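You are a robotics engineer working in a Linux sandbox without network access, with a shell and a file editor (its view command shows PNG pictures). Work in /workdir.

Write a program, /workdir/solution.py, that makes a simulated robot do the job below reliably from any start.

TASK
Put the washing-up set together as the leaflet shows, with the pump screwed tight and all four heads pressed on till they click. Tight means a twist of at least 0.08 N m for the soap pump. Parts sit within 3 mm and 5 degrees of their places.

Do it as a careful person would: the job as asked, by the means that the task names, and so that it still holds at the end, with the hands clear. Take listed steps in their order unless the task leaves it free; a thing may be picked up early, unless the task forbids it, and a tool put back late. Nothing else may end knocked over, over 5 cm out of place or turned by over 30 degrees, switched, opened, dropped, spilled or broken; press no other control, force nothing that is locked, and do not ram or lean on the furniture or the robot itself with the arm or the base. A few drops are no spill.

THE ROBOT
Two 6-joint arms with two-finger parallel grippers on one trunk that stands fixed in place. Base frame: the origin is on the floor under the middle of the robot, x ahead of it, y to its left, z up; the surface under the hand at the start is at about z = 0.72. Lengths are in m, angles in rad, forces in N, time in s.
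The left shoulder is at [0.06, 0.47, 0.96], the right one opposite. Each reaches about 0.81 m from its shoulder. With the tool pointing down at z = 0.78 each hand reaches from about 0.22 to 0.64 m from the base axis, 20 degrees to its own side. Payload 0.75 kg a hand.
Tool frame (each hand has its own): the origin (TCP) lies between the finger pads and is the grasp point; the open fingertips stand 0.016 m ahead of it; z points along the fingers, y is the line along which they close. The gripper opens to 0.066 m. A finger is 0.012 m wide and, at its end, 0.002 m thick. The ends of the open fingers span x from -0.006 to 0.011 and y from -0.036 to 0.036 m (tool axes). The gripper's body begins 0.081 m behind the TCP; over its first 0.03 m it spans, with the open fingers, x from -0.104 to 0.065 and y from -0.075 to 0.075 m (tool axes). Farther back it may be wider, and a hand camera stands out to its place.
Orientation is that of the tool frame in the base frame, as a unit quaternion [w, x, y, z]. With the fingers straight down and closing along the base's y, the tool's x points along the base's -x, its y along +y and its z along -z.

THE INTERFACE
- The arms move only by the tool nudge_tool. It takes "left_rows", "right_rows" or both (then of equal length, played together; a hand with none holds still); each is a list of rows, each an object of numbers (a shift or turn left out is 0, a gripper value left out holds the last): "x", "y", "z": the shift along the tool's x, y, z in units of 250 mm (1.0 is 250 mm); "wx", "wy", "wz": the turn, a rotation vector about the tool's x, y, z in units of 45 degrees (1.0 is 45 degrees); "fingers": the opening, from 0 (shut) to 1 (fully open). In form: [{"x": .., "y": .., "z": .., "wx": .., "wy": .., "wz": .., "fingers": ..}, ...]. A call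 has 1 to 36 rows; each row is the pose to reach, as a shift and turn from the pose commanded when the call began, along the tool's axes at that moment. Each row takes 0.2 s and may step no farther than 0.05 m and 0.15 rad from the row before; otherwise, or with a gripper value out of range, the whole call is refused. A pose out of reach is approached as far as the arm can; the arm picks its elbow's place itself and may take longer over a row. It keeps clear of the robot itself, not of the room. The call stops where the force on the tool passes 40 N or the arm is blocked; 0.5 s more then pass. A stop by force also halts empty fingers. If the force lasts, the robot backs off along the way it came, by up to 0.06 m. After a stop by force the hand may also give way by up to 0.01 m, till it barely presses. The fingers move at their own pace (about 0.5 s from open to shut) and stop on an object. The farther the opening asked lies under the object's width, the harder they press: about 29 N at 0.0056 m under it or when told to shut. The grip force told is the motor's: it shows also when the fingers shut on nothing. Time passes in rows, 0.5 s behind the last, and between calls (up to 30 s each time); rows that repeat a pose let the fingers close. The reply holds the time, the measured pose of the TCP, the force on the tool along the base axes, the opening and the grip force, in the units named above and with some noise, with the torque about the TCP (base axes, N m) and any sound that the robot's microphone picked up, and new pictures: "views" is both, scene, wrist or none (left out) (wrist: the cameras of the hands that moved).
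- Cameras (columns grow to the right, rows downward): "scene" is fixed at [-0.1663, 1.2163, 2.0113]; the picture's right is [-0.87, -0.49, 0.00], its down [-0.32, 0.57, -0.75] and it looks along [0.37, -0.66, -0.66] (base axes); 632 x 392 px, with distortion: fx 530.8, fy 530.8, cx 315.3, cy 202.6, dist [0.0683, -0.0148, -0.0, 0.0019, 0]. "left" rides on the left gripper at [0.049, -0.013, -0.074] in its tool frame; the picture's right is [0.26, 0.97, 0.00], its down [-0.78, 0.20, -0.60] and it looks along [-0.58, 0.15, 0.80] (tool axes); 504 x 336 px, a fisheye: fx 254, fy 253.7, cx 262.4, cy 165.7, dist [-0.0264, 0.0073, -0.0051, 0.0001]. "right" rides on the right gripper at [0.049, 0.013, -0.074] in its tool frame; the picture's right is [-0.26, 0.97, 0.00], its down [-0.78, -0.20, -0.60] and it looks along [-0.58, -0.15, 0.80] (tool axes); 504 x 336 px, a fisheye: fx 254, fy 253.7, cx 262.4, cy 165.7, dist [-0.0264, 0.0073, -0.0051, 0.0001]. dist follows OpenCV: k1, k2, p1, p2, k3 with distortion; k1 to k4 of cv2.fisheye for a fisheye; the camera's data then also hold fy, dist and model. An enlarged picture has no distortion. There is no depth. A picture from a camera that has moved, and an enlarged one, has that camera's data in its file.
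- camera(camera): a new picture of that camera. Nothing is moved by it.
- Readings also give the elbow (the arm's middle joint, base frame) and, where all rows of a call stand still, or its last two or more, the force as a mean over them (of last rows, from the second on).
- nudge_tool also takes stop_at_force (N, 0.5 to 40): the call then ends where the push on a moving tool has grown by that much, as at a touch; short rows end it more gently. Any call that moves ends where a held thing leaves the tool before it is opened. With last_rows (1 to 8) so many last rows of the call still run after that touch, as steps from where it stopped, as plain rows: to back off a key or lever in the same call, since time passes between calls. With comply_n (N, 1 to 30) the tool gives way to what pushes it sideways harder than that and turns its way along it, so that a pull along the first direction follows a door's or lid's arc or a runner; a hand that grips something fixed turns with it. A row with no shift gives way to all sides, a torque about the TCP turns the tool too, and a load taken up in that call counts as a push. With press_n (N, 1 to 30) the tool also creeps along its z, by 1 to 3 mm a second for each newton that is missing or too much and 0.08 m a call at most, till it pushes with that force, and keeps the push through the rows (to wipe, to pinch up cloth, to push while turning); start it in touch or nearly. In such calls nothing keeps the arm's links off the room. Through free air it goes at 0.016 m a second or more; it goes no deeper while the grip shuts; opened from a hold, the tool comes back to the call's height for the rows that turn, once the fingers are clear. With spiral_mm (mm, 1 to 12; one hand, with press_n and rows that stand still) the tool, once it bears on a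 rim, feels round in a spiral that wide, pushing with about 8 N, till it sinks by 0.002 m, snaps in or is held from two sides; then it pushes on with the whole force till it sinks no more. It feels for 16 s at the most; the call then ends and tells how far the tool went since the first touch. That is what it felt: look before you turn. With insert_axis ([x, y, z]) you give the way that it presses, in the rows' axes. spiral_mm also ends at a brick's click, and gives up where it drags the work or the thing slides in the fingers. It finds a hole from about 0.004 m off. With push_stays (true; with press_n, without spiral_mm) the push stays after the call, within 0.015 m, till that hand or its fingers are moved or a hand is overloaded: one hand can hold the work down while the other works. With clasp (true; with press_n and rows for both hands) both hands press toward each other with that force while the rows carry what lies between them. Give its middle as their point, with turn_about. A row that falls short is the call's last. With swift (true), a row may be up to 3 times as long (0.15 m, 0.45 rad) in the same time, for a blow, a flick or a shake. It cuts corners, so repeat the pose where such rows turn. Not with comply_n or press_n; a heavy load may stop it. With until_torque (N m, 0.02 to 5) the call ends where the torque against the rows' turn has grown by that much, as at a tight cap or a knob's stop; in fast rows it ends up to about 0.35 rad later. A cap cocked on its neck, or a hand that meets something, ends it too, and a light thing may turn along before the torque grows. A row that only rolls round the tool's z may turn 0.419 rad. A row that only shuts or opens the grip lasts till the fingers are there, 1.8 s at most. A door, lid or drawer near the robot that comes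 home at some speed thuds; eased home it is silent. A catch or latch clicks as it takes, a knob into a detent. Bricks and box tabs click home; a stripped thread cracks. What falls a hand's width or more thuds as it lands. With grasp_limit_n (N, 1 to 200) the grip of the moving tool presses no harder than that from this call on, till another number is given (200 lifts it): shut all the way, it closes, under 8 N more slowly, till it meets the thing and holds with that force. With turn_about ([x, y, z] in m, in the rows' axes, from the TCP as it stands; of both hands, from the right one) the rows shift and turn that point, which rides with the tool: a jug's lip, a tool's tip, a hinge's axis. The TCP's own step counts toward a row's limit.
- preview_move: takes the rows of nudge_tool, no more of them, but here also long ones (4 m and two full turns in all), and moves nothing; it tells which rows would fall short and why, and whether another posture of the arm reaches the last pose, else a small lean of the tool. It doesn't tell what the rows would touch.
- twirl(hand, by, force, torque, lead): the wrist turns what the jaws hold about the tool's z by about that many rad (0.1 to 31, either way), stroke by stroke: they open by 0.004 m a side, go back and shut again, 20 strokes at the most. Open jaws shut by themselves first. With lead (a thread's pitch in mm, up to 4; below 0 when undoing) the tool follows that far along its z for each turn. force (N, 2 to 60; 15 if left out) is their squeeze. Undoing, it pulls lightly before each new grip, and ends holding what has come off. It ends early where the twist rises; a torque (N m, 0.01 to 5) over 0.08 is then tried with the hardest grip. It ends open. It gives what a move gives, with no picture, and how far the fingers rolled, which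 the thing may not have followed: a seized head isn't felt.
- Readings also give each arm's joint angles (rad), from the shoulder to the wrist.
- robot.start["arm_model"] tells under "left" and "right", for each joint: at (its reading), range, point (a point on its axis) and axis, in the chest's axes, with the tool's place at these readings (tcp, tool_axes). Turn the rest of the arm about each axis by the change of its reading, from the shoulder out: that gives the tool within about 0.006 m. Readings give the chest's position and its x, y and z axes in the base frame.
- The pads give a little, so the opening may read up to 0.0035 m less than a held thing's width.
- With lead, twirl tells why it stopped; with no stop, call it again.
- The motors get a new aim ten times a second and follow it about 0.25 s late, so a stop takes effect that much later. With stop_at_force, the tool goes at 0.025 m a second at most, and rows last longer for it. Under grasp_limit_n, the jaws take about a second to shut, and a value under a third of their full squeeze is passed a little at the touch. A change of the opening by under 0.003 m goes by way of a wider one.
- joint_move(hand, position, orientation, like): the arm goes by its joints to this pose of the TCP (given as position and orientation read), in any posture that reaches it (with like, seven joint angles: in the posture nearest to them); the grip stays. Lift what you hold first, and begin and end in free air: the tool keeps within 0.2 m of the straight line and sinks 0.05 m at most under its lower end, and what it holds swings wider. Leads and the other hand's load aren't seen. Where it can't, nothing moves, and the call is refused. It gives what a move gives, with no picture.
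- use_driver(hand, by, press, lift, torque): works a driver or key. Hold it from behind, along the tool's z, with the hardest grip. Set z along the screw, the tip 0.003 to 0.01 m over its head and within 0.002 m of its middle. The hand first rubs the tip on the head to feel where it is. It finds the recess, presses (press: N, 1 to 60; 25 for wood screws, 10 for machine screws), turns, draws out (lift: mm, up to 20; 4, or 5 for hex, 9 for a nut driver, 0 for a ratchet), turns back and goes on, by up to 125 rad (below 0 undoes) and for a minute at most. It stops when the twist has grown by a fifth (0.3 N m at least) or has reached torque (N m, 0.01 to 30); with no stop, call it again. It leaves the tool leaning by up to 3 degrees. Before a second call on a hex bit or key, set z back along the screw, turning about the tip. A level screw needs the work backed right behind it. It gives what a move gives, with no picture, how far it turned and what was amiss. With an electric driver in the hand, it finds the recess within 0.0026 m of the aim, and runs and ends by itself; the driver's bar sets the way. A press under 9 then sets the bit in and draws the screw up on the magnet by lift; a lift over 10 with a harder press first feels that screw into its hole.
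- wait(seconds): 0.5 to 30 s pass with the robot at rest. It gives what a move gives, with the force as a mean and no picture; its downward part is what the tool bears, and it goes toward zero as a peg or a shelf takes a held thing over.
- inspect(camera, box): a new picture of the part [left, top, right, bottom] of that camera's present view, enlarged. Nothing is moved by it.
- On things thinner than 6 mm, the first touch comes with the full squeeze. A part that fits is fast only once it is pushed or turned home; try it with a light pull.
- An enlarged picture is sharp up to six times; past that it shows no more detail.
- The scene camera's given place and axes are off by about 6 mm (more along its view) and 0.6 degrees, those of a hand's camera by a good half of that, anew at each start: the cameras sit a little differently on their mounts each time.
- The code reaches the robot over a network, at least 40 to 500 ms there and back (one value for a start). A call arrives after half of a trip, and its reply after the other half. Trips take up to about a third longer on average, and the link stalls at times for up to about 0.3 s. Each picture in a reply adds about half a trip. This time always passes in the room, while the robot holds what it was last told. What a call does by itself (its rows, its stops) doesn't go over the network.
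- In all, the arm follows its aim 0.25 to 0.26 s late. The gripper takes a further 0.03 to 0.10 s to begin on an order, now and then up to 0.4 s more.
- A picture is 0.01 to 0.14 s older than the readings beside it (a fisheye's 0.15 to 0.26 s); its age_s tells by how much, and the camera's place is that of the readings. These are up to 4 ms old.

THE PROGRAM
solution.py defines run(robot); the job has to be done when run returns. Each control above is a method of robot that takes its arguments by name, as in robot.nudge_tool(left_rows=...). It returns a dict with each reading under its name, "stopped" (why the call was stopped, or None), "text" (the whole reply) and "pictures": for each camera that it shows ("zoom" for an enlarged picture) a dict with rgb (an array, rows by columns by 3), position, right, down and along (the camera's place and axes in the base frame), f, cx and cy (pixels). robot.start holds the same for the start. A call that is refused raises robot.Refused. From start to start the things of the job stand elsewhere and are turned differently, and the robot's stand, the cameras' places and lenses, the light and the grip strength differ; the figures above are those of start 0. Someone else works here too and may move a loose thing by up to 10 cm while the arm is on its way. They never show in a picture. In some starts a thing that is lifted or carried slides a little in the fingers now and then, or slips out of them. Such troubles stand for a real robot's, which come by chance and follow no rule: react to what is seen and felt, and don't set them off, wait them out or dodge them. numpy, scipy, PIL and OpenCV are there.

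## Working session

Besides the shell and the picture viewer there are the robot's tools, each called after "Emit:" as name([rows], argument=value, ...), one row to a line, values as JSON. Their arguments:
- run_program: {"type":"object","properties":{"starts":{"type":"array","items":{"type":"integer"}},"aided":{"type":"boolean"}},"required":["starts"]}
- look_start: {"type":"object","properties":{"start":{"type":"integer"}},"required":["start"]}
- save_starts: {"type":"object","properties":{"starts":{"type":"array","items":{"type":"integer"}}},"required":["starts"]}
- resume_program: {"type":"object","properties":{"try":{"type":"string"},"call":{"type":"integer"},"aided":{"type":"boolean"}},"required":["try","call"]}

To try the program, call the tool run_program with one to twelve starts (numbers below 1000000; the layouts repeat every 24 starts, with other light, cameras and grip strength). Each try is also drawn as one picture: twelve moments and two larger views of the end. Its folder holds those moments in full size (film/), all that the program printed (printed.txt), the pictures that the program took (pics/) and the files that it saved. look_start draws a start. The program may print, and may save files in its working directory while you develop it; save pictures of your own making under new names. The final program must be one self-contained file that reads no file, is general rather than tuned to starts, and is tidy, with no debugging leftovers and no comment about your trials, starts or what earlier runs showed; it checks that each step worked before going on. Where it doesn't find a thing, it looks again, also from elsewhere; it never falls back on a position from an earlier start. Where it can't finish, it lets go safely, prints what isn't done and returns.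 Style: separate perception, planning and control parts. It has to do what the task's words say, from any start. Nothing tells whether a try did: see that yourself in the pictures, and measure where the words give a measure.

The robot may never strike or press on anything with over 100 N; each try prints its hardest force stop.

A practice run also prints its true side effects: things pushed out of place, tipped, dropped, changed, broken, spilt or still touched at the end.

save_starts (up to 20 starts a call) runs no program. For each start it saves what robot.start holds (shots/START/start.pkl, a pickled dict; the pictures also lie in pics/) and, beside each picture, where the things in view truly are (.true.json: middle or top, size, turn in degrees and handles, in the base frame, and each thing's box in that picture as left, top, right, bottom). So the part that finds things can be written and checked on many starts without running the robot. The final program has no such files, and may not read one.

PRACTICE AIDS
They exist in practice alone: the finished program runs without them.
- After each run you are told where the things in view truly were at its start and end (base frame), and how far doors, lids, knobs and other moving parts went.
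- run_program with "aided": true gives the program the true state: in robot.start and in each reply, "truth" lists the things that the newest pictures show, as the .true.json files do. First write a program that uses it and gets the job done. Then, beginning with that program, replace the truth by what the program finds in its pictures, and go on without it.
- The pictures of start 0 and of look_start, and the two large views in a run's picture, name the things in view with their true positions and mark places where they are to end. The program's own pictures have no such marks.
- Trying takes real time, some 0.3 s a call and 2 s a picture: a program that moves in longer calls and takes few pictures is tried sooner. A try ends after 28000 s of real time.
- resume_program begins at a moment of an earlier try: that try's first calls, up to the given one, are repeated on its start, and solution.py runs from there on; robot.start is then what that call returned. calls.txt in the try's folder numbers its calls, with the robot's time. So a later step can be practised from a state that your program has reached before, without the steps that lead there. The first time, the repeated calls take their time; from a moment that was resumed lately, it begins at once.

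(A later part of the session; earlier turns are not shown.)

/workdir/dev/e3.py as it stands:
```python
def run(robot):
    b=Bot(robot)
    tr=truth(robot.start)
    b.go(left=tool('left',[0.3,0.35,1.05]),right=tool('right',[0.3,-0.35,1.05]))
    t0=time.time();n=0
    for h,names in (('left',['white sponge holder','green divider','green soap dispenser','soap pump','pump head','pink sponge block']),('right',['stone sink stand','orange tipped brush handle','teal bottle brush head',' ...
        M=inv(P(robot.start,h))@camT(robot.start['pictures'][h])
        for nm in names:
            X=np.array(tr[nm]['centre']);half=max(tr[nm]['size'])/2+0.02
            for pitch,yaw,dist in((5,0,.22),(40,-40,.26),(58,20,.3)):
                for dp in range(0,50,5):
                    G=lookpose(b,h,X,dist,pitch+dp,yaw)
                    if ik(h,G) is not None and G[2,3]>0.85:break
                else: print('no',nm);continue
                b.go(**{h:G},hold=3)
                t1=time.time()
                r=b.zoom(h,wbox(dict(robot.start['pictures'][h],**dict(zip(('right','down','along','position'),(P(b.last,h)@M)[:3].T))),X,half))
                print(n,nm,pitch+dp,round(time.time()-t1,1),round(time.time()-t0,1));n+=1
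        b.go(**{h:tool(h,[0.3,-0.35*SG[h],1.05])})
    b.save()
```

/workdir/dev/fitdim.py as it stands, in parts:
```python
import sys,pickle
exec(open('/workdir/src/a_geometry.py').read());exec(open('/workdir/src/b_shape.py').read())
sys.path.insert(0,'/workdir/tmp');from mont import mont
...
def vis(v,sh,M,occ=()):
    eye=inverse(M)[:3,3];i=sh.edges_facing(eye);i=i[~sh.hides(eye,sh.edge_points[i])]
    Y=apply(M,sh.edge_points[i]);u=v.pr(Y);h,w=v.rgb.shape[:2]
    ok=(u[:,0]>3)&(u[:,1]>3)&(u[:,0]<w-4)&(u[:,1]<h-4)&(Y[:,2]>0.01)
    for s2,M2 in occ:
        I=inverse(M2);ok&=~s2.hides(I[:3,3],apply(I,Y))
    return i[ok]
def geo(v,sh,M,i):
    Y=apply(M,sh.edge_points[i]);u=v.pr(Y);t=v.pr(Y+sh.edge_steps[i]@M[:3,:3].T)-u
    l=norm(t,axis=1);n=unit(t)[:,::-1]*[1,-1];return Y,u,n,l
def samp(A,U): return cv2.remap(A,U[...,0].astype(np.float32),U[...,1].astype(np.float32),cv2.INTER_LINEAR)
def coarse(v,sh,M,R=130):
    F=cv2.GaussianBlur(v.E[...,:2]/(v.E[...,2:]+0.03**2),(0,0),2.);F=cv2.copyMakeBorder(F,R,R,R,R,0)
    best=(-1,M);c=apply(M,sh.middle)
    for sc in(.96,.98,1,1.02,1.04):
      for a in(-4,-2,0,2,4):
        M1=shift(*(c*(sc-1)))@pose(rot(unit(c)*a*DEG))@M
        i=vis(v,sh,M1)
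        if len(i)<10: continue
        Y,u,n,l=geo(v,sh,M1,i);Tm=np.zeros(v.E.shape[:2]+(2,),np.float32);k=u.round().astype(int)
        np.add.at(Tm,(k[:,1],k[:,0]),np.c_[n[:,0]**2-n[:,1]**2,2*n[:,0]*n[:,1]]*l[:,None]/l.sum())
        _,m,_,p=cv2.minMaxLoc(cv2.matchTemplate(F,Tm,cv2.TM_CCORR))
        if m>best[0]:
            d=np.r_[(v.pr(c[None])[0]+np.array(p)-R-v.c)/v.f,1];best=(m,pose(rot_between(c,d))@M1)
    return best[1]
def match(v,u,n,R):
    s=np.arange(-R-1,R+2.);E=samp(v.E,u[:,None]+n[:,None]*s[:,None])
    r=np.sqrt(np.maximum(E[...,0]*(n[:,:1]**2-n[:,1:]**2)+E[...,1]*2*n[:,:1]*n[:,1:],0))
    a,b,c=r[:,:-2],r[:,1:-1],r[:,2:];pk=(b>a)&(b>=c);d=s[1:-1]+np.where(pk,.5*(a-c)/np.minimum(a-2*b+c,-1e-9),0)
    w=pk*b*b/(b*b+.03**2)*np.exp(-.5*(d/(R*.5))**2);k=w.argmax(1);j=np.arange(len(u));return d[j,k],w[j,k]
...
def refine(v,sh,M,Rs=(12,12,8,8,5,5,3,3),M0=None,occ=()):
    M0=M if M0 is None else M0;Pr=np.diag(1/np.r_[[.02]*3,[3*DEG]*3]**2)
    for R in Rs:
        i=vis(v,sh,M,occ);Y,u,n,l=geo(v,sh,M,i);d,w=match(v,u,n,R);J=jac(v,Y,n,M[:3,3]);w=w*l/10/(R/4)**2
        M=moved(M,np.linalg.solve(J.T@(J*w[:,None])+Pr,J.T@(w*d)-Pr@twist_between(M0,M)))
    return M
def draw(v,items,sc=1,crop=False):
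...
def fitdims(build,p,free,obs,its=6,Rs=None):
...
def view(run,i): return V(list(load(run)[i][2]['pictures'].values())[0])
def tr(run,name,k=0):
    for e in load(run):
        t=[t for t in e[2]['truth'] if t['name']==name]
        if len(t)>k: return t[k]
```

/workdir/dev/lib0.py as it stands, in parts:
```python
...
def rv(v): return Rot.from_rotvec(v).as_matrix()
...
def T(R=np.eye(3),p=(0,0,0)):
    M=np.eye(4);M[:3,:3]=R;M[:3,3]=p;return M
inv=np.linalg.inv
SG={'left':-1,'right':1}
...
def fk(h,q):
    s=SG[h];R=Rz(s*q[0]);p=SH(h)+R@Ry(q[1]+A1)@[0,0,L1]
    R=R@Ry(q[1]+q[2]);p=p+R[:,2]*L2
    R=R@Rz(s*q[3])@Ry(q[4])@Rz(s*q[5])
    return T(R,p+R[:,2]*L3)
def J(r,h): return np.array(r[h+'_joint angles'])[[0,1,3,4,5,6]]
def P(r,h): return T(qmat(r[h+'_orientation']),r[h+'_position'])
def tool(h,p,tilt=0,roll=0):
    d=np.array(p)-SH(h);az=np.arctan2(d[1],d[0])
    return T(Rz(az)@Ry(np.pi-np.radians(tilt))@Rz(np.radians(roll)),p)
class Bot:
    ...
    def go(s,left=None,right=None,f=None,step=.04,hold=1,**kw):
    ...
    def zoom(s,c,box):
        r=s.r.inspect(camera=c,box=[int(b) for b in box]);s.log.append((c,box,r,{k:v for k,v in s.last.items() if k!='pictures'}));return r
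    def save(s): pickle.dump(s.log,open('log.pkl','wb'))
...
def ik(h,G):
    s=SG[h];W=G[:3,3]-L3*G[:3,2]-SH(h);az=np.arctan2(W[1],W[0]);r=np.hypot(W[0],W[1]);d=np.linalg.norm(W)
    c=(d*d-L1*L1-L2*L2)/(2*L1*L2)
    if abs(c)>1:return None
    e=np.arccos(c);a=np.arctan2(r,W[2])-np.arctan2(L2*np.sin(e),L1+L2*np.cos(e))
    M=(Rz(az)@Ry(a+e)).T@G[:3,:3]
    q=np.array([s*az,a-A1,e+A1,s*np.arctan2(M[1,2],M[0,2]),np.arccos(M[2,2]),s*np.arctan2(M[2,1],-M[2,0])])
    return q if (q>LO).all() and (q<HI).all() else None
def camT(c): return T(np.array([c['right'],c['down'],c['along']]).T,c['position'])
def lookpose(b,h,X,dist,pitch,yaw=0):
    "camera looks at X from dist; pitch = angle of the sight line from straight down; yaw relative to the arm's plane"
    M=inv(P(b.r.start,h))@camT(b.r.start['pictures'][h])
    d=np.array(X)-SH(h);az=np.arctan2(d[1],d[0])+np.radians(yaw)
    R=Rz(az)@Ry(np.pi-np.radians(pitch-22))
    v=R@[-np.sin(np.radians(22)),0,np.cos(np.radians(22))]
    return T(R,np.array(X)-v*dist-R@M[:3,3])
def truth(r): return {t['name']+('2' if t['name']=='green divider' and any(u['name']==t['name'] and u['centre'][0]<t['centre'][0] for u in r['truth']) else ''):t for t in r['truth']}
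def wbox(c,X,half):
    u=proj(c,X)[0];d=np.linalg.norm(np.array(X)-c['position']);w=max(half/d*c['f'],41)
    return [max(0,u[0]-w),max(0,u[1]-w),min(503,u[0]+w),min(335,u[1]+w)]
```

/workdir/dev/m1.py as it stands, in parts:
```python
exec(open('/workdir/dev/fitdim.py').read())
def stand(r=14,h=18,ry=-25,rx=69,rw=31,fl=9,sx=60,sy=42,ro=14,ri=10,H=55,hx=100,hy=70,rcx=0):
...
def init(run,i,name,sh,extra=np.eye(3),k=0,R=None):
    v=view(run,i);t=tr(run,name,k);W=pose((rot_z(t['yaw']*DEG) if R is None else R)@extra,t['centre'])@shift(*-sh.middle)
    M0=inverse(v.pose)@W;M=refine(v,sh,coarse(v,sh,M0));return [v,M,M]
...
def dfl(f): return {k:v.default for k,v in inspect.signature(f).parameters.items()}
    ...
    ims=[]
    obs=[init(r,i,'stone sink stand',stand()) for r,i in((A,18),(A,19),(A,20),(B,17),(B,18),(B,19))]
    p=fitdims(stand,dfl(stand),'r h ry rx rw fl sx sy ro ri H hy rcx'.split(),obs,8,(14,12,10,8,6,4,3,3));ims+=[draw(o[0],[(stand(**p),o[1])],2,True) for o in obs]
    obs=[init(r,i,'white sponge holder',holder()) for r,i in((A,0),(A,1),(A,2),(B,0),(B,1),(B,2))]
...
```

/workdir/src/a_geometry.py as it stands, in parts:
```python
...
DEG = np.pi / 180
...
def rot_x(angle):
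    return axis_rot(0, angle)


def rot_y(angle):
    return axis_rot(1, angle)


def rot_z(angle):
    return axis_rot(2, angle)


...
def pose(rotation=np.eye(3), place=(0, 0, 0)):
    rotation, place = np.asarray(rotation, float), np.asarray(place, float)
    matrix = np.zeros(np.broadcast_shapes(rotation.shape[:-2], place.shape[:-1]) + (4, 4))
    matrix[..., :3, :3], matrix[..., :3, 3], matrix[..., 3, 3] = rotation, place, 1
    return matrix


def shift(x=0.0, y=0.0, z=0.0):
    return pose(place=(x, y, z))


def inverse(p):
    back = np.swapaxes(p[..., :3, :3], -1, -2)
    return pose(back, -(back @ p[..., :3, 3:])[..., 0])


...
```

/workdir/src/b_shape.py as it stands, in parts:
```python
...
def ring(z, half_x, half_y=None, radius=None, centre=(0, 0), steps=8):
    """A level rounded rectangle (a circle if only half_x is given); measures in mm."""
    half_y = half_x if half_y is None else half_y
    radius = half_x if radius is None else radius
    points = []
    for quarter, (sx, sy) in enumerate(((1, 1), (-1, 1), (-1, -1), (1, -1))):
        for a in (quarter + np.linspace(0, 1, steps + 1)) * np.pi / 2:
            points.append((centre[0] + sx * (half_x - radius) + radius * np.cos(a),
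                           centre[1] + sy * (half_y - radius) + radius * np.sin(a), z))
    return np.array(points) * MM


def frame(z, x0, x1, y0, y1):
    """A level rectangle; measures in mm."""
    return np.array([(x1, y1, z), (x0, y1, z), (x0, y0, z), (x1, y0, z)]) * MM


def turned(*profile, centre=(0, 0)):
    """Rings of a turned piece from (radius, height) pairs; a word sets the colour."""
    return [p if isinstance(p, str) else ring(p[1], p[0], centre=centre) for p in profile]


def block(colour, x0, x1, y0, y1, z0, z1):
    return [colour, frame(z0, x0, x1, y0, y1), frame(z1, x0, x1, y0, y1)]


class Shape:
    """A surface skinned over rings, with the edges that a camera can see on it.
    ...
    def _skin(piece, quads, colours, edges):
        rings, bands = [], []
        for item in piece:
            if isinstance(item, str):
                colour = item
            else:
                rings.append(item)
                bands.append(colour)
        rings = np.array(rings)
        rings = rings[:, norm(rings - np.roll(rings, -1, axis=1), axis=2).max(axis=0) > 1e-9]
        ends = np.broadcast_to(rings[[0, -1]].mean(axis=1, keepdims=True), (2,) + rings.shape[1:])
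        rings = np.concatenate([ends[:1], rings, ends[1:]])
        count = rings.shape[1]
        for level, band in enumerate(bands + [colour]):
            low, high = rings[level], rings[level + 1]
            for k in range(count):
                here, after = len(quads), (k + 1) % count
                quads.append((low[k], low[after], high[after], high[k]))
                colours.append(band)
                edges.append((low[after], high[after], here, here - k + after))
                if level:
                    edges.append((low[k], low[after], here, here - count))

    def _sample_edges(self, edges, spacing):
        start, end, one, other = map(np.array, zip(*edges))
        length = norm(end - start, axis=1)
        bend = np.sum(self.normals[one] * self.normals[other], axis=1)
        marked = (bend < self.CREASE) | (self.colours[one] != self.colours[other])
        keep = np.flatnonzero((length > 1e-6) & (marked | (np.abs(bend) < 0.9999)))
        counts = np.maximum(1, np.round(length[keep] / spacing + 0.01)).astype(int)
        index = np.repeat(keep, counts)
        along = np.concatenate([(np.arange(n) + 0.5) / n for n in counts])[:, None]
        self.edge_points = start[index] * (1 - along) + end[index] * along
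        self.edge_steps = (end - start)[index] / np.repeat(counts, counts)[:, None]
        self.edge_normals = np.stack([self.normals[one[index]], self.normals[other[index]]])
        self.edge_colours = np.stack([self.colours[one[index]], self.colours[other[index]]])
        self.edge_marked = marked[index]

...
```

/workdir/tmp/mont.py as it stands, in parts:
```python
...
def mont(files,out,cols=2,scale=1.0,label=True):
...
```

View /workdir/tmp/a.png

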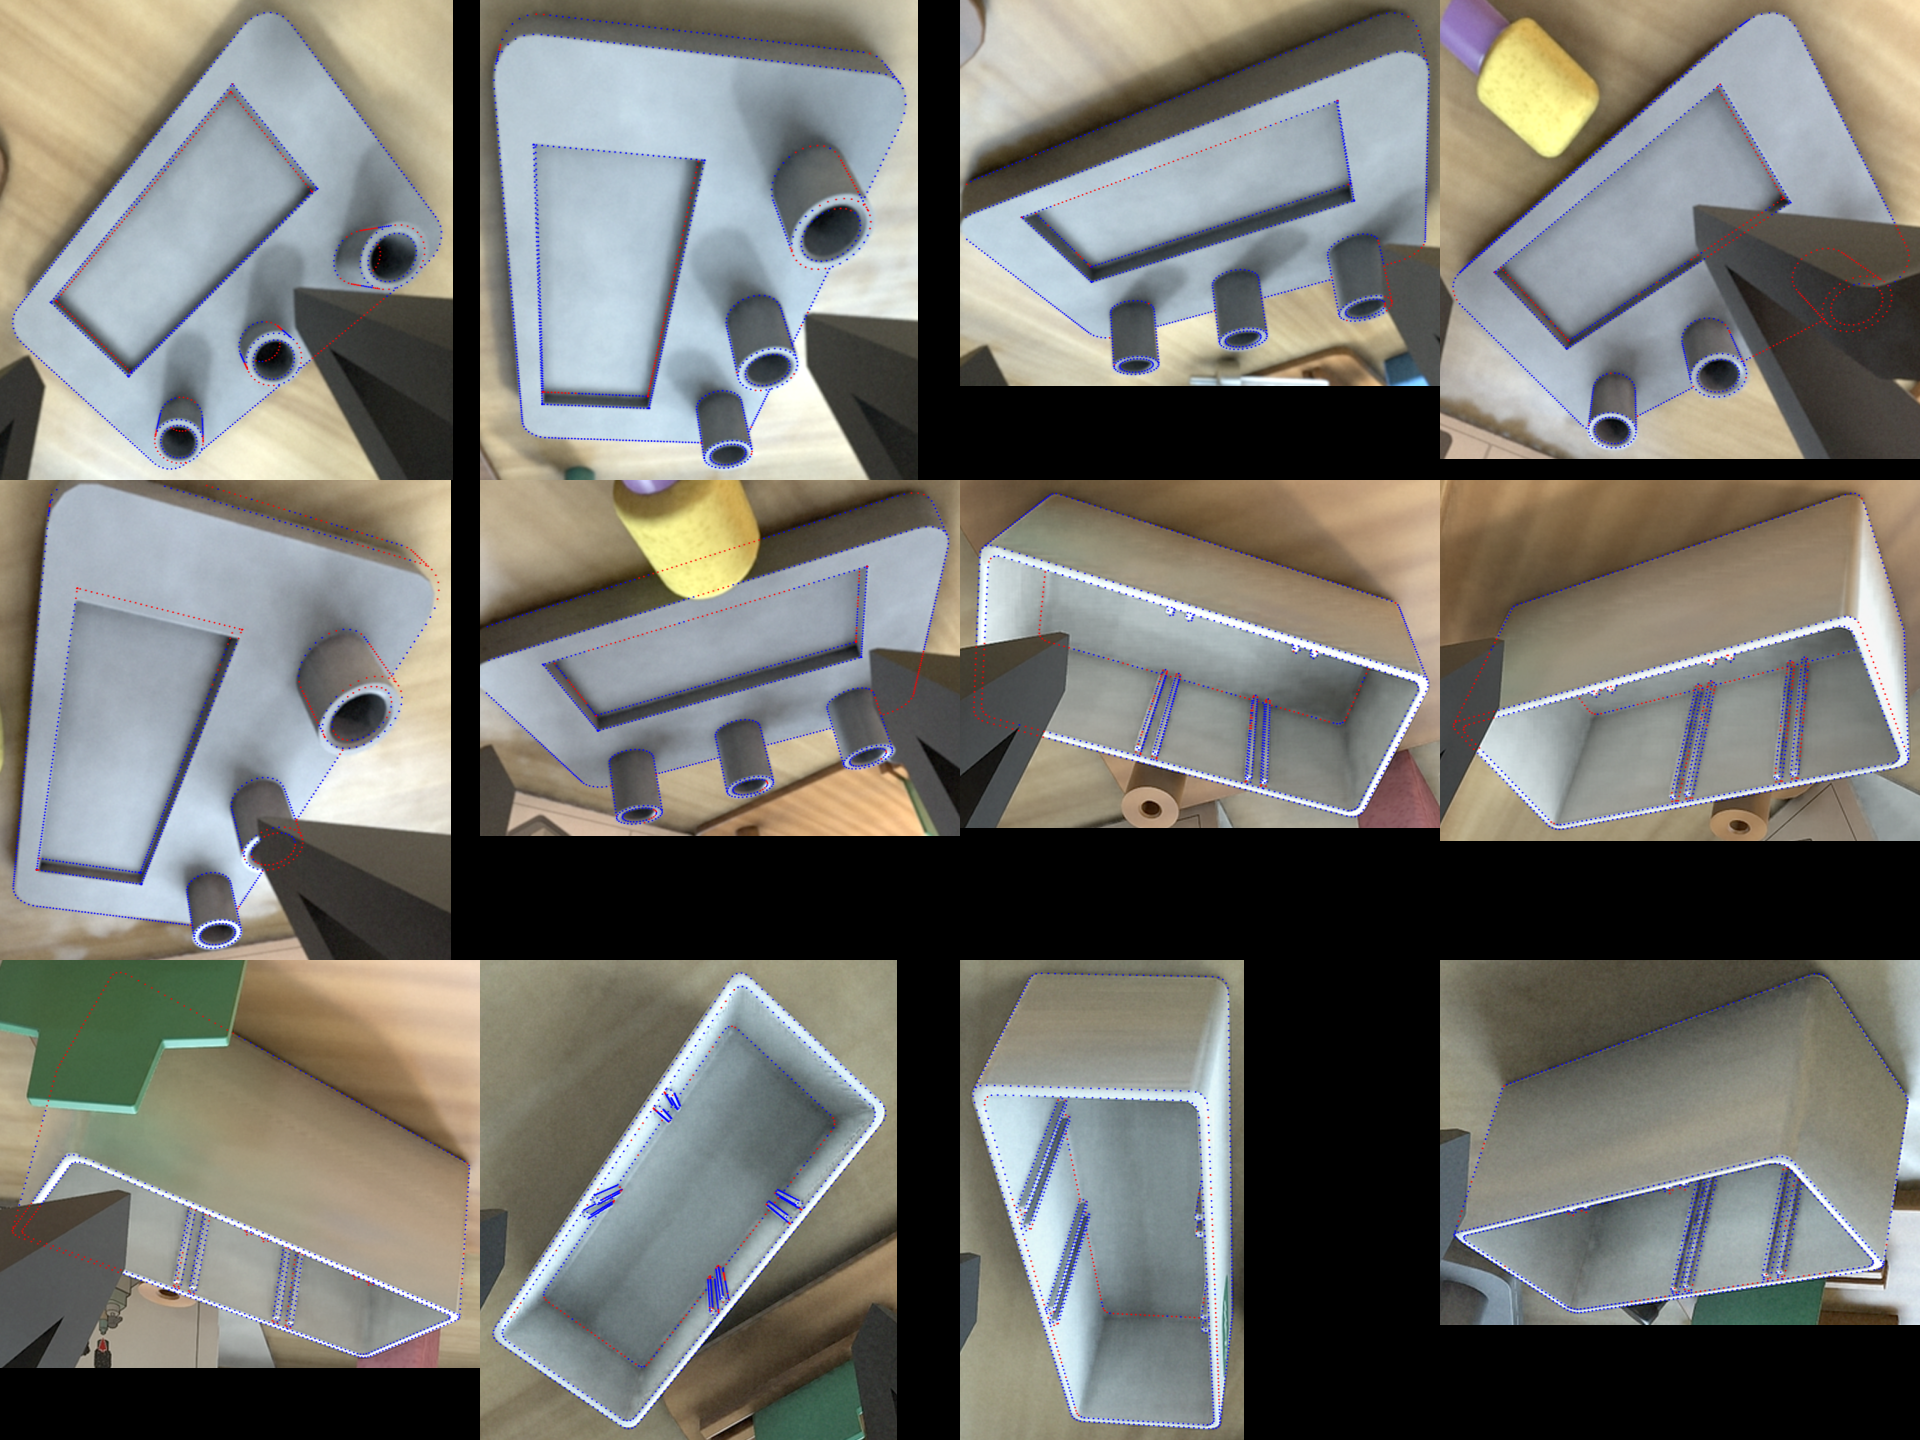

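```bash
cd /workdir; cat > dev/m2.py <<'E'
__name__='x';exec(open('/workdir/dev/m1.py').read())
def stand(r=14.5,h=17,ry=-27,rx=68.8,rw=30.8,fl=8,sx=64,sy=44,ro=13,ri=9.5,H=55,hx=100,hy=70):
    return Shape(['stone',ring(0,hx,hy,r),ring(h,hx,hy,r),ring(h,rx,rw,.01,(0,ry)),ring(fl,rx,rw,.01,(0,ry))],*[turned('stone',(ro,h),(ro,H),(ri,H),(ri,h),centre=(x,sy)) for x in(-sx,0,sx)])
def divider(w=26.5,t=1.5,h=59,tw=12,tb=12.5,H=78):
    return Shape(['green',frame(0,-w,w,-t,t),frame(h,-w,w,-t,t),frame(h,-tb,tb,-t,t),frame(H,-tw,tw,-t,t)])
def bottle(w=24,r=7,h=88,e=4,n=11,ni=8,H=101):
    k=.293*e
    return Shape(['mint',ring(0,w-e,w-e,r-e),ring(k,w-k,w-k,r-k),ring(e,w,w,r),ring(h-e,w,w,r),ring(h-k,w-k,w-k,r-k),ring(h,w-e,w-e,r-e),ring(h,n),ring(H,n),ring(H,ni),ring(h-20,ni)])
def pump(rt=3,a=78,b=97,rc=15.5,ri=13,rs=4,H=115,e=1.5):
    return Shape(turned('white',(rt,0),(rt,a+12),'chrome',(ri,a+12),(ri,a),(rc,a),(rc,b-e),(rc-e,b),(rs,b),(rs,H)))
def phead(r0=10.5,r=11,h=11,H=20,e=1,sw=3.7,z0=13,z1=19,L=32):
    return Shape(turned('black',(r0,0),(r0,h),(r,h),(r,H-e),(r-e,H)),block('black',-sw,sw,-L,-10,z0,z1))
def handle(r=9,c=80,s=100,p=4.5,H=111,e=1,ro=13.5,ri=10,hs=25):
    return Shape(turned('wood',(r,0),(r,c),'tip',(r,s),(p,s),(p,H-e),(p-e,H)),turned('x',(ro,0),(ro,hs),(ri,hs),(ri,0)))
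def pot(b=4.8,c=6.3,r=11,h=19,R=19,h1=24,h2=29,Rb=23,H=51):
    return Shape(turned('orange',(b,12),(b,1.5),(c,0),(r,0),(r,h),(R,h1),(R,h2),'br',(Rb,H)))
def sponge(b=4.8,c=6.3,r=11,h=19,R=19,r1=14,h1=24,H=66,e=9):
    return Shape(turned('purple',(b,12),(b,1.5),(c,0),(r,0),(r,h),'y',(r1,h),(R,h1),(R,H-e),(R-.134*e,H-.5*e),(R-.5*e,H-.134*e),(R-e,H)))
def teal(r=11,h=19,R=17,h1=23,h2=67,H=70,t=2.5):
    return Shape(turned('teal',(r,0),(r,h),'br',(R,h1),(R,h2),(t,h2),'teal',(t,H)))
def blk(a=14.5,b=23,H=85,e=3):
    k=.293*e
    return Shape(['pink']+[ring(z,a-d,b-d,e-d+.01,steps=2) for z,d in((0,e),(k,k),(e,0),(H-e,0),(H-k,k),(H,e))])
def axial(run,i,name,sh):
    best=None;t=tr(run,name)
    for a in range(0,360,15):
        v=view(run,i) if best is None else v
        W=pose(rot_z(a*DEG)@rot_y(t['tilt']*DEG),t['centre'])@shift(*-sh.middle);M0=inverse(v.pose)@W
        M=refine(v,sh,coarse1(v,sh,M0));j=vis(v,sh,M);Y,u,n,l=geo(v,sh,M,j);d,w=match(v,u,n,3);s=(w*l).sum()/l.sum()
        if best is None or s>best[0]:best=(s,M)
    return [v,best[1],best[1]]
exec(inspect.getsource(lambda:0) if 0 else open('/workdir/dev/fitdim.py').read().split('def coarse')[1].split('def match')[0].join(['def coarse1','']).replace('(.96,.98,1,1.02,1.04)','(1,)').replace('(-4,-2,0,2,4)','(-5,0,5)'))
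ims=[]
def do(f,free,obs,show=2,Rs=(14,12,10,8,6,4,3,3)):
    print(f.__name__,end=' ');p=fitdims(f,dfl(f),free.split(),obs,8,Rs);ims.extend(draw(o[0],[(f(**p),o[1])],2,True) for o in obs[:show])
def ob(f,name,l,**k): return [init(r,i,name,f(),**k) for r,i in l]
do(stand,'r h ry rx rw fl sx sy ro ri H',ob(stand,'stone sink stand',((A,18),(A,19),(A,20),(B,17),(B,18),(B,19))),Rs=(6,6,5,4,4,3,3,3))
do(divider,'t h tw tb',ob(divider,'green divider',((A,5),(A,4),(B,4),(B,5))))
do(bottle,'r h e n ni H',ob(bottle,'green soap dispenser',((A,6),(A,7),(A,8),(B,6),(B,7),(B,8))))
do(phead,'r0 h e sw z0 z1 L H',ob(phead,'pump head',((A,14),(A,12),(A,13))))
do(handle,'c s p e ro ri hs r',ob(handle,'orange tipped brush handle',((A,22),(A,21),(A,23),(B,20),(B,21),(B,22))),1)
do(pot,'b c r h R h1 h2',ob(pot,'orange pot brush head',((B,27),(B,28),(B,26)),extra=rot_x(np.pi)),1)
do(teal,'r R t h2',ob(teal,'teal bottle brush head',((B,25),(B,24),(B,23),(A,24),(A,25),(A,26))),1)
do(blk,'a b e',ob(blk,'pink sponge block',((A,15),(A,16),(A,17))),1)
do(sponge,'r h R r1 h1 e',[axial(B,i,'purple sponge head',sponge()) for i in(30,29,31)],2)
do(pump,'rt a b rc ri rs e',[axial(r,i,'soap pump',pump()) for r,i in((B,10),(A,9),(B,9),(A,10))],2)
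mont(ims,'/workdir/tmp/a.png',4,.85)
E
time python3 dev/m2.py
```

```text
stand {'r': (14.45, 0.19), 'h': (17.51, 0.1), 'ry': (-27.12, 0.06), 'rx': (68.76, 0.06), 'rw': (30.85, 0.05), 'fl': (7.95, 0.16), 'sx': (65.11, 0.06), 'sy': (45.06, 0.09), 'ro': (13.49, 0.04), 'ri': (10.19, 0.06), 'H': (52.58, 0.14)} [0.69  0.661]
divider {'t': (0.89, 0.03), 'h': (59.99, 0.06), 'tw': (11.07, 0.09), 'tb': (13.28, 0.1)} [0.88  0.562]
bottle {'r': (9.06, 0.11), 'h': (85.38, 0.24), 'e': (1.2, 0.13), 'n': (11.54, 0.03), 'ni': (8.06, 0.04), 'H': (97.9, 0.25)} [0.731 0.67 ]
phead {'r0': (10.41, 0.06), 'h': (11.24, 0.12), 'e': (0.02, 0.03), 'sw': (3.85, 0.03), 'z0': (14.39, 0.18), 'z1': (21.17, 0.16), 'L': (31.82, 0.13), 'H': (20.87, 0.14)} [0.677 0.777]
handle {'c': (78.09, 0.14), 's': (99.84, 0.09), 'p': (4.59, 0.05), 'e': (0.33, 0.06), 'ro': (14.8, 0.08), 'ri': (10.57, 0.07), 'hs': (25.08, 0.13), 'r': (8.87, 0.05)} [0.619 0.784]
pot {'b': (5.39, 0.03), 'c': (6.98, 0.04), 'r': (12.26, 0.04), 'h': (19.31, 0.1), 'R': (20.38, 0.05), 'h1': (25.4, 0.08), 'h2': (30.87, 0.1)} [0.677 0.568]
teal {'r': (11.43, 0.08), 'R': (17.63, 0.09), 't': (2.06, 0.08), 'h2': (67.49, 0.18)} [1.059 0.291]
blk {'a': (14.88, 0.1), 'b': (22.94, 0.09), 'e': (0.49, 0.4)} [0.813 0.597]
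sponge {'r': (11.96, 0.05), 'h': (19.95, 0.06), 'R': (18.86, 0.05), 'r1': (11.55, 0.3), 'h1': (23.61, 0.08), 'e': (8.09, 0.31)} [0.546 0.727]
pump {'rt': (3.04, 0.03), 'a': (76.52, 0.15), 'b': (93.11, 0.17), 'rc': (15.46, 0.08), 'ri': (12.77, 0.15), 'rs': (3.34, 0.07), 'e': (0.13, 0.13)} [0.688 0.714]
real	0m44.843s
user	0m48.823s
sys	0m1.010s
```

View /workdir/tmp/a.png

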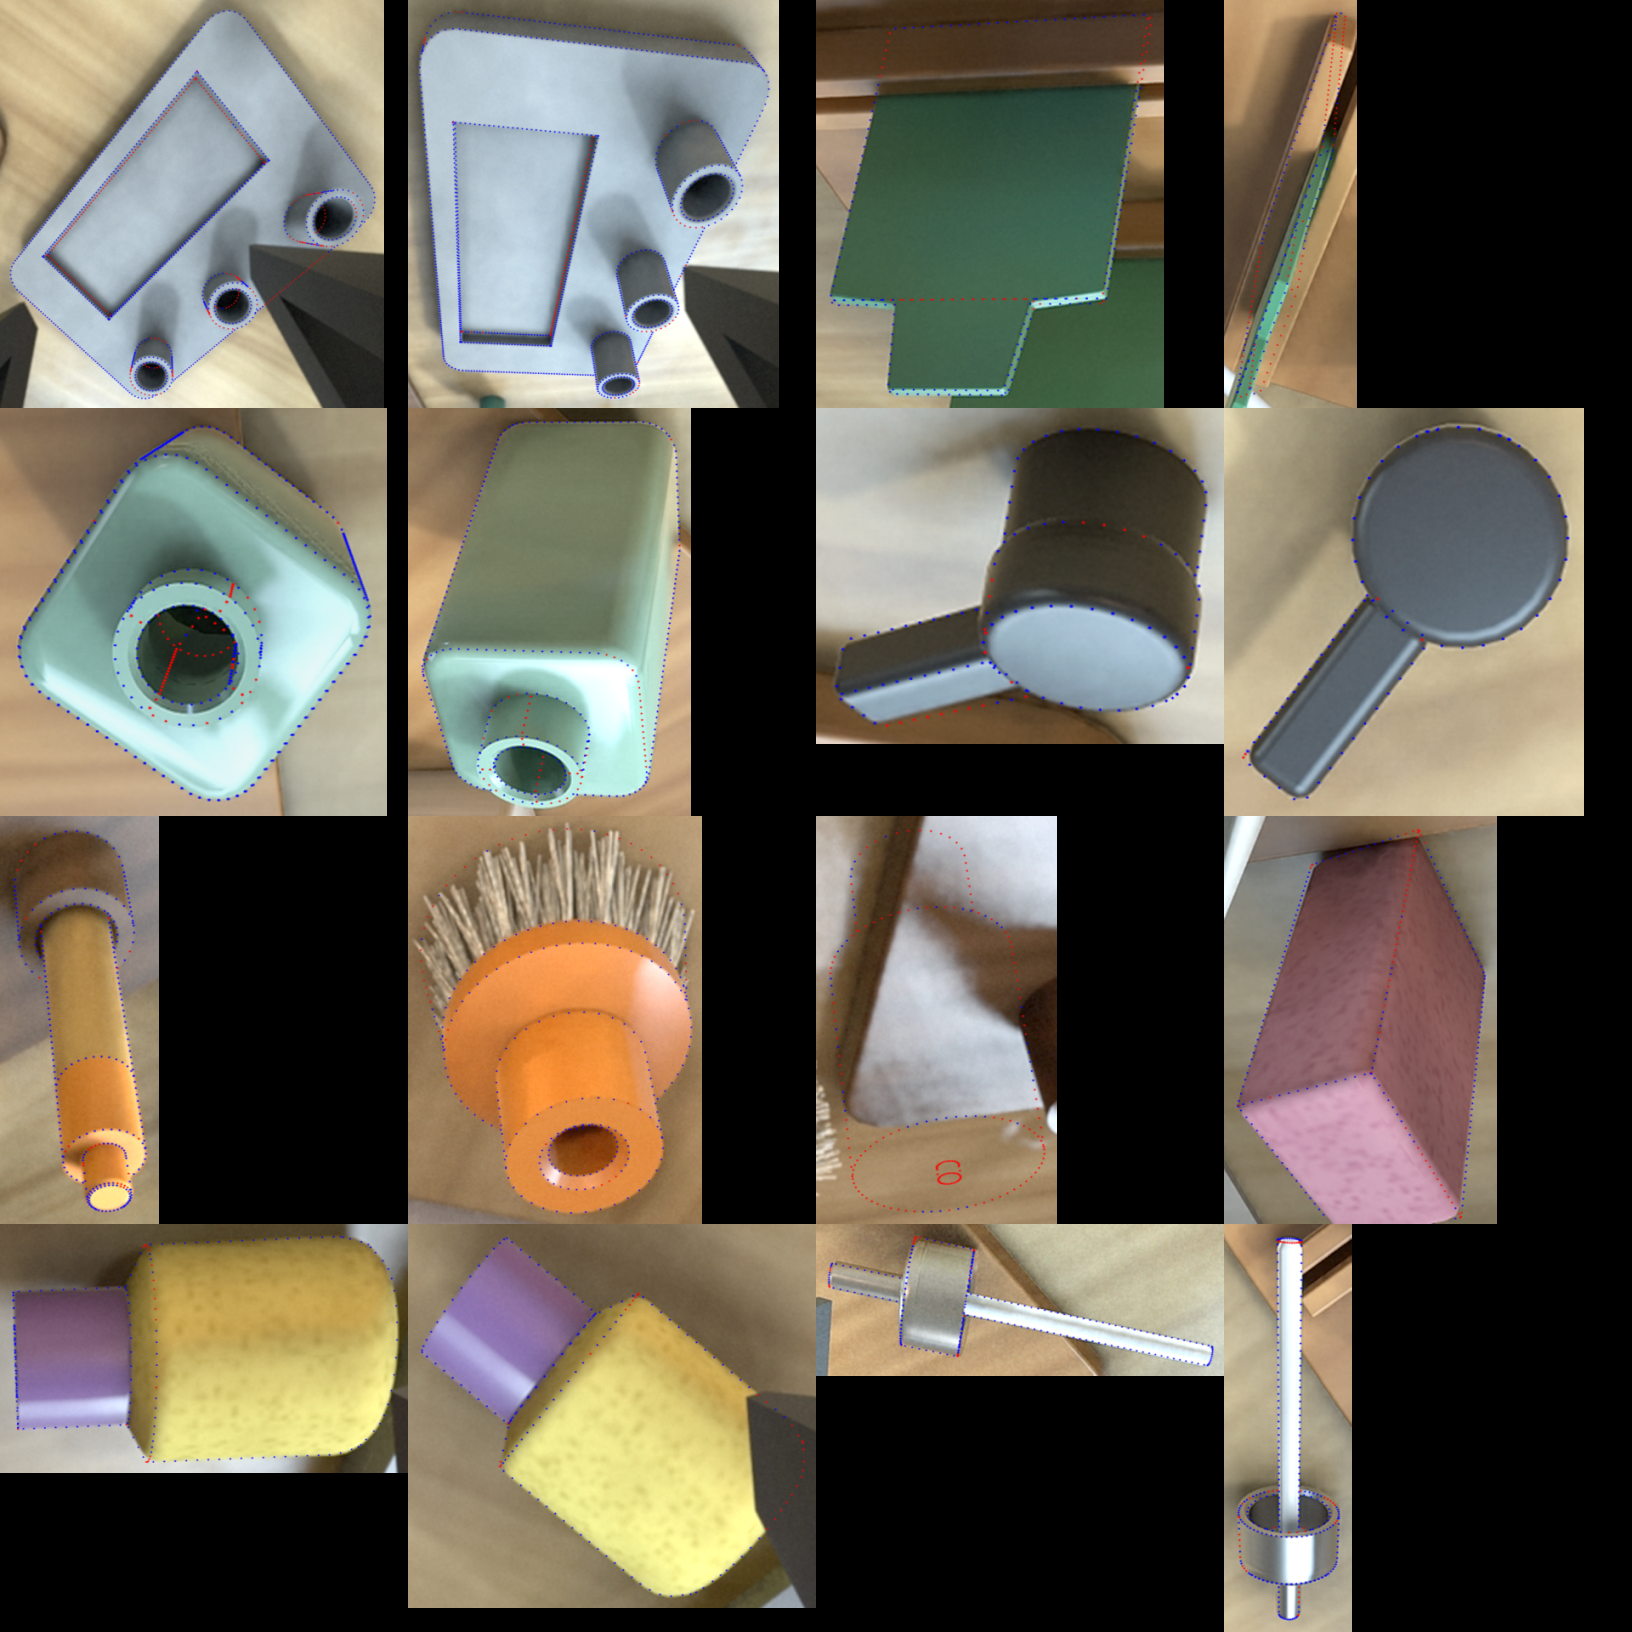

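```bash
cd /workdir; python3 - <<'E'
s=open('src/b_shape.py').read()
s=s.replace("radius = half_x if radius is None else radius","radius = half_x - 0.002 if radius is None else radius")
s=s.replace("axis=2).max(axis=0) > 1e-9]","axis=2).max(axis=0) > 1e-5]")
s=s.replace("(length > 1e-6) &","(length > 5e-5) &")
open('src/b_shape.py','w').write(s)
E
cat > dev/e5.py <<'E'
def run(robot):
    b=Bot(robot);rng=np.random.default_rng(0)
    X=np.array(truth(robot.start)['stone sink stand']['centre'])
    b.go(left=tool('left',[0.3,0.45,1.05]),right=tool('right',[0.3,-0.45,1.05]))
    for h in SG:
        M=inv(P(robot.start,h))@camT(robot.start['pictures'][h])
        def shot(tag):
            b.last['cmd']=b.cmd[h];b.last['tag']=tag
            b.zoom(h,wbox(dict(robot.start['pictures'][h],**dict(zip(('right','down','along','position'),(P(b.last,h)@M)[:3].T))),X,.125))
        n=0
        while n<26:
            G=lookpose(b,h,X,rng.uniform(.24,.4),rng.uniform(0,60),rng.uniform(-70,70))
            c=(G@M)[:3,3];v=(X-c)/np.linalg.norm(X-c)
            Q=rv(v*rng.uniform(-2.2,2.2))@rv(rng.normal(0,.1,3));G=T(Q,c-Q@c)@G
            q=ik(h,G)
            if q is None or G[2,3]<.9 or q[4]<.4 or abs(q[5])>2.6 or np.abs(q-J(b.last,h)).max()>1.6:continue
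            b.go(**{h:G},hold=3);shot('r');n+=1
        G=lookpose(b,h,X,.26,25,0);q0=ik(h,G)
        b.go(**{h:G},hold=3);shot('c')
        for j in range(6):
            for d in(4,0,-4,0):
                q=q0.copy();q[j]+=np.radians(d);b.go(**{h:fk(h,q)},hold=3,step=.01);shot(f'j{j} {d}')
        b.go(**{h:tool(h,[0.3,-0.45*SG[h],1.05])})
    b.save()
E
cat dev/lib0.py dev/e5.py > solution.py
```

```text
(no output)
```

Emit:
run_program(starts=[1,25,49,73], aided=true)

```text
start 1: the program ran to its end; ended at 306 s after 207 calls; force stops 0; side effects: none; picture: runs/008_start1/film.png
truly, at the start (base frame, m): stone sink stand middle [0.36, -0.04, 0.748], turned -4.0 degrees; white sponge holder middle [0.699, 0.277, 0.759], turned 176.0 degrees; green divider middle [0.443, 0.125, 0.768], turned -90.0 degrees; green divider middle [0.502, 0.125, 0.768], turned -90.0 degrees; green soap dispenser middle [0.545, 0.24, 0.779], turned -23.0 degrees; pink sponge block middle [0.529, -0.007, 0.762], turned -120.0 degrees; blue scouring block middle [0.559, 0.382, 0.734], turned -103.0 degrees; teal tipped brush handle middle [0.645, -0.485, 0.784], turned -90.0 degrees; orange tipped brush handle middle [0.645, -0.325, 0.784], turned -90.0 degrees; purple tipped brush handle middle [0.645, -0.405, 0.784], turned -90.0 degrees; soap pump middle [0.665, 0.136, 0.743], turned -176.0 degrees; pump head middle [0.576, 0.154, 0.739], turned -113.0 degrees; teal bottle brush head middle [0.743, -0.418, 0.755], turned -105.0 degrees; orange pot brush head middle [0.491, -0.17, 0.745], turned -38.0 degrees; purple sponge head middle [0.639, -0.095, 0.753], turned 39.0 degrees; beech drying board middle [0.55, 0.195, 0.749], turned -90.0 degrees
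truly, at the end (base frame, m): stone sink stand middle [0.36, -0.04, 0.748], turned -4.0 degrees; white sponge holder middle [0.699, 0.277, 0.759], turned 176.0 degrees; green divider middle [0.443, 0.125, 0.768], turned -90.0 degrees; green divider middle [0.502, 0.125, 0.768], turned -90.0 degrees; green soap dispenser middle [0.545, 0.24, 0.779], turned -23.0 degrees; pink sponge block middle [0.529, -0.007, 0.762], turned -120.0 degrees; blue scouring block middle [0.559, 0.382, 0.734], turned -103.0 degrees; teal tipped brush handle middle [0.645, -0.485, 0.784], turned -90.0 degrees; orange tipped brush handle middle [0.645, -0.325, 0.784], turned -90.0 degrees; purple tipped brush handle middle [0.645, -0.405, 0.784], turned -90.0 degrees; soap pump middle [0.665, 0.136, 0.743], turned -176.0 degrees; pump head middle [0.576, 0.154, 0.739], turned -113.0 degrees; teal bottle brush head middle [0.743, -0.418, 0.755], turned -105.0 degrees; orange pot brush head middle [0.491, -0.17, 0.745], turned -38.0 degrees; purple sponge head middle [0.639, -0.095, 0.753], turned 39.0 degrees; walnut drying board middle [0.55, -0.405, 0.737], turned -90.0 degrees

start 25: the program ran to its end; ended at 283 s after 207 calls; force stops 0; side effects: none; picture: runs/008_start25/film.png
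truly, at the start (base frame, m): stone sink stand middle [0.36, -0.04, 0.748], turned -4.0 degrees; white sponge holder middle [0.699, 0.277, 0.759], turned 176.0 degrees; green divider middle [0.442, 0.125, 0.768], turned -90.0 degrees; green divider middle [0.502, 0.125, 0.768], turned -90.0 degrees; green soap dispenser middle [0.545, 0.24, 0.779], turned -23.0 degrees; pink sponge block middle [0.529, -0.007, 0.762], turned -120.0 degrees; blue scouring block middle [0.559, 0.382, 0.734], turned -103.0 degrees; teal tipped brush handle middle [0.645, -0.485, 0.784], turned -90.0 degrees; orange tipped brush handle middle [0.645, -0.325, 0.784], turned -90.0 degrees; purple tipped brush handle middle [0.645, -0.405, 0.784], turned -90.0 degrees; soap pump middle [0.665, 0.136, 0.743], turned -176.0 degrees; pump head middle [0.576, 0.154, 0.739], turned -113.0 degrees; teal bottle brush head middle [0.743, -0.418, 0.755], turned -105.0 degrees; orange pot brush head middle [0.491, -0.17, 0.745], turned -37.0 degrees; purple sponge head middle [0.639, -0.095, 0.753], turned 39.0 degrees; wooden tray middle [0.45, 0.748, 0.737], turned -90.0 degrees
truly, at the end (base frame, m): stone sink stand middle [0.36, -0.04, 0.748], turned -4.0 degrees; white sponge holder middle [0.699, 0.277, 0.759], turned 176.0 degrees; green divider middle [0.442, 0.125, 0.768], turned -90.0 degrees; green divider middle [0.502, 0.125, 0.768], turned -90.0 degrees; green soap dispenser middle [0.545, 0.24, 0.779], turned -23.0 degrees; pink sponge block middle [0.529, -0.007, 0.762], turned -120.0 degrees; blue scouring block middle [0.559, 0.382, 0.734], turned -103.0 degrees; teal tipped brush handle middle [0.645, -0.485, 0.784], turned -90.0 degrees; orange tipped brush handle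 middle [0.645, -0.325, 0.784], turned -90.0 degrees; purple tipped brush handle middle [0.645, -0.405, 0.784], turned -90.0 degrees; soap pump middle [0.665, 0.136, 0.743], turned -176.0 degrees; pump head middle [0.576, 0.154, 0.739], turned -113.0 degrees; teal bottle brush head middle [0.743, -0.418, 0.755], turned -105.0 degrees; orange pot brush head middle [0.491, -0.17, 0.745], turned -37.0 degrees; walnut drying board middle [0.55, -0.405, 0.737], turned -90.0 degrees

start 49: the program ran to its end; ended at 266 s after 207 calls; force stops 0; side effects: none; picture: runs/008_start49/film.png
truly, at the start (base frame, m): stone sink stand middle [0.36, -0.04, 0.748], turned -4.0 degrees; white sponge holder middle [0.699, 0.277, 0.759], turned 176.0 degrees; green divider middle [0.443, 0.125, 0.768], turned -90.0 degrees; green divider middle [0.502, 0.125, 0.768], turned -90.0 degrees; green soap dispenser middle [0.545, 0.24, 0.779], turned -23.0 degrees; pink sponge block middle [0.529, -0.007, 0.762], turned -120.0 degrees; blue scouring block middle [0.559, 0.382, 0.734], turned -103.0 degrees; teal tipped brush handle middle [0.645, -0.485, 0.784], turned -90.0 degrees; orange tipped brush handle middle [0.645, -0.325, 0.784], turned -90.0 degrees; purple tipped brush handle middle [0.645, -0.405, 0.784], turned -90.0 degrees; soap pump middle [0.665, 0.136, 0.743], turned -176.0 degrees; pump head middle [0.576, 0.154, 0.739], turned -113.0 degrees; teal bottle brush head middle [0.743, -0.418, 0.755], turned -105.0 degrees; orange pot brush head middle [0.491, -0.17, 0.745], turned -38.0 degrees; purple sponge head middle [0.639, -0.095, 0.753], turned 39.0 degrees; walnut drying board middle [0.55, -0.405, 0.737], turned -90.0 degrees
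truly, at the end (base frame, m): stone sink stand middle [0.36, -0.04, 0.748], turned -4.0 degrees; white sponge holder middle [0.699, 0.277, 0.759], turned 176.0 degrees; green divider middle [0.443, 0.125, 0.768], turned -90.0 degrees; green divider middle [0.502, 0.125, 0.768], turned -90.0 degrees; green soap dispenser middle [0.545, 0.24, 0.779], turned -23.0 degrees; pink sponge block middle [0.529, -0.007, 0.762], turned -120.0 degrees; blue scouring block middle [0.559, 0.382, 0.734], turned -103.0 degrees; teal tipped brush handle middle [0.645, -0.485, 0.784], turned -90.0 degrees; orange tipped brush handle middle [0.645, -0.325, 0.784], turned -90.0 degrees; purple tipped brush handle middle [0.645, -0.405, 0.784], turned -90.0 degrees; pump head middle [0.576, 0.154, 0.739], turned -113.0 degrees; teal bottle brush head middle [0.743, -0.418, 0.755], turned -105.0 degrees; orange pot brush head middle [0.491, -0.17, 0.745], turned -38.0 degrees; purple sponge head middle [0.639, -0.095, 0.753], turned 39.0 degrees; walnut drying board middle [0.55, -0.405, 0.737], turned -90.0 degrees

start 73: the program ran to its end; ended at 366 s after 207 calls; force stops 0; side effects: none; picture: runs/008_start73/film.png
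truly, at the start (base frame, m): stone sink stand middle [0.36, -0.04, 0.748], turned -4.0 degrees; white sponge holder middle [0.699, 0.277, 0.759], turned 176.0 degrees; green divider middle [0.443, 0.125, 0.768], turned -90.0 degrees; green divider middle [0.502, 0.125, 0.768], turned -90.0 degrees; green soap dispenser middle [0.545, 0.24, 0.779], turned -23.0 degrees; pink sponge block middle [0.529, -0.007, 0.762], turned -120.0 degrees; blue scouring block middle [0.559, 0.382, 0.734], turned -103.0 degrees; teal tipped brush handle middle [0.645, -0.485, 0.784], turned -90.0 degrees; orange tipped brush handle middle [0.645, -0.325, 0.784], turned -90.0 degrees; purple tipped brush handle middle [0.645, -0.405, 0.784], turned -90.0 degrees; soap pump middle [0.665, 0.136, 0.743], turned -176.0 degrees; pump head middle [0.576, 0.154, 0.739], turned -113.0 degrees; teal bottle brush head middle [0.743, -0.418, 0.755], turned -105.0 degrees; orange pot brush head middle [0.491, -0.17, 0.745], turned -38.0 degrees; purple sponge head middle [0.639, -0.095, 0.753], turned 39.0 degrees; wooden tray middle [0.45, 0.748, 0.737], turned -90.0 degrees
truly, at the end (base frame, m): stone sink stand middle [0.36, -0.04, 0.748], turned -4.0 degrees; white sponge holder middle [0.699, 0.277, 0.759], turned 176.0 degrees; green divider middle [0.443, 0.125, 0.768], turned -90.0 degrees; green divider middle [0.502, 0.125, 0.768], turned -90.0 degrees; green soap dispenser middle [0.545, 0.24, 0.779], turned -23.0 degrees; pink sponge block middle [0.529, -0.007, 0.762], turned -120.0 degrees; blue scouring block middle [0.559, 0.382, 0.734], turned -103.0 degrees; teal tipped brush handle middle [0.645, -0.485, 0.784], turned -90.0 degrees; orange tipped brush handle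 middle [0.645, -0.325, 0.784], turned -90.0 degrees; purple tipped brush handle middle [0.645, -0.405, 0.784], turned -90.0 degrees; soap pump middle [0.665, 0.136, 0.743], turned -176.0 degrees; pump head middle [0.576, 0.154, 0.739], turned -113.0 degrees; teal bottle brush head middle [0.743, -0.418, 0.755], turned -105.0 degrees; orange pot brush head middle [0.491, -0.17, 0.745], turned -38.0 degrees; purple sponge head middle [0.639, -0.095, 0.753], turned 39.0 degrees; walnut drying board middle [0.55, -0.405, 0.737], turned -90.0 degrees
```

```bash
df -h /workdir; du -sh /workdir/runs
```

```text
Filesystem      Size  Used Avail Use% Mounted on
/dev/vda        252G  2.0G   80G   3% /
602M	/workdir/runs
```

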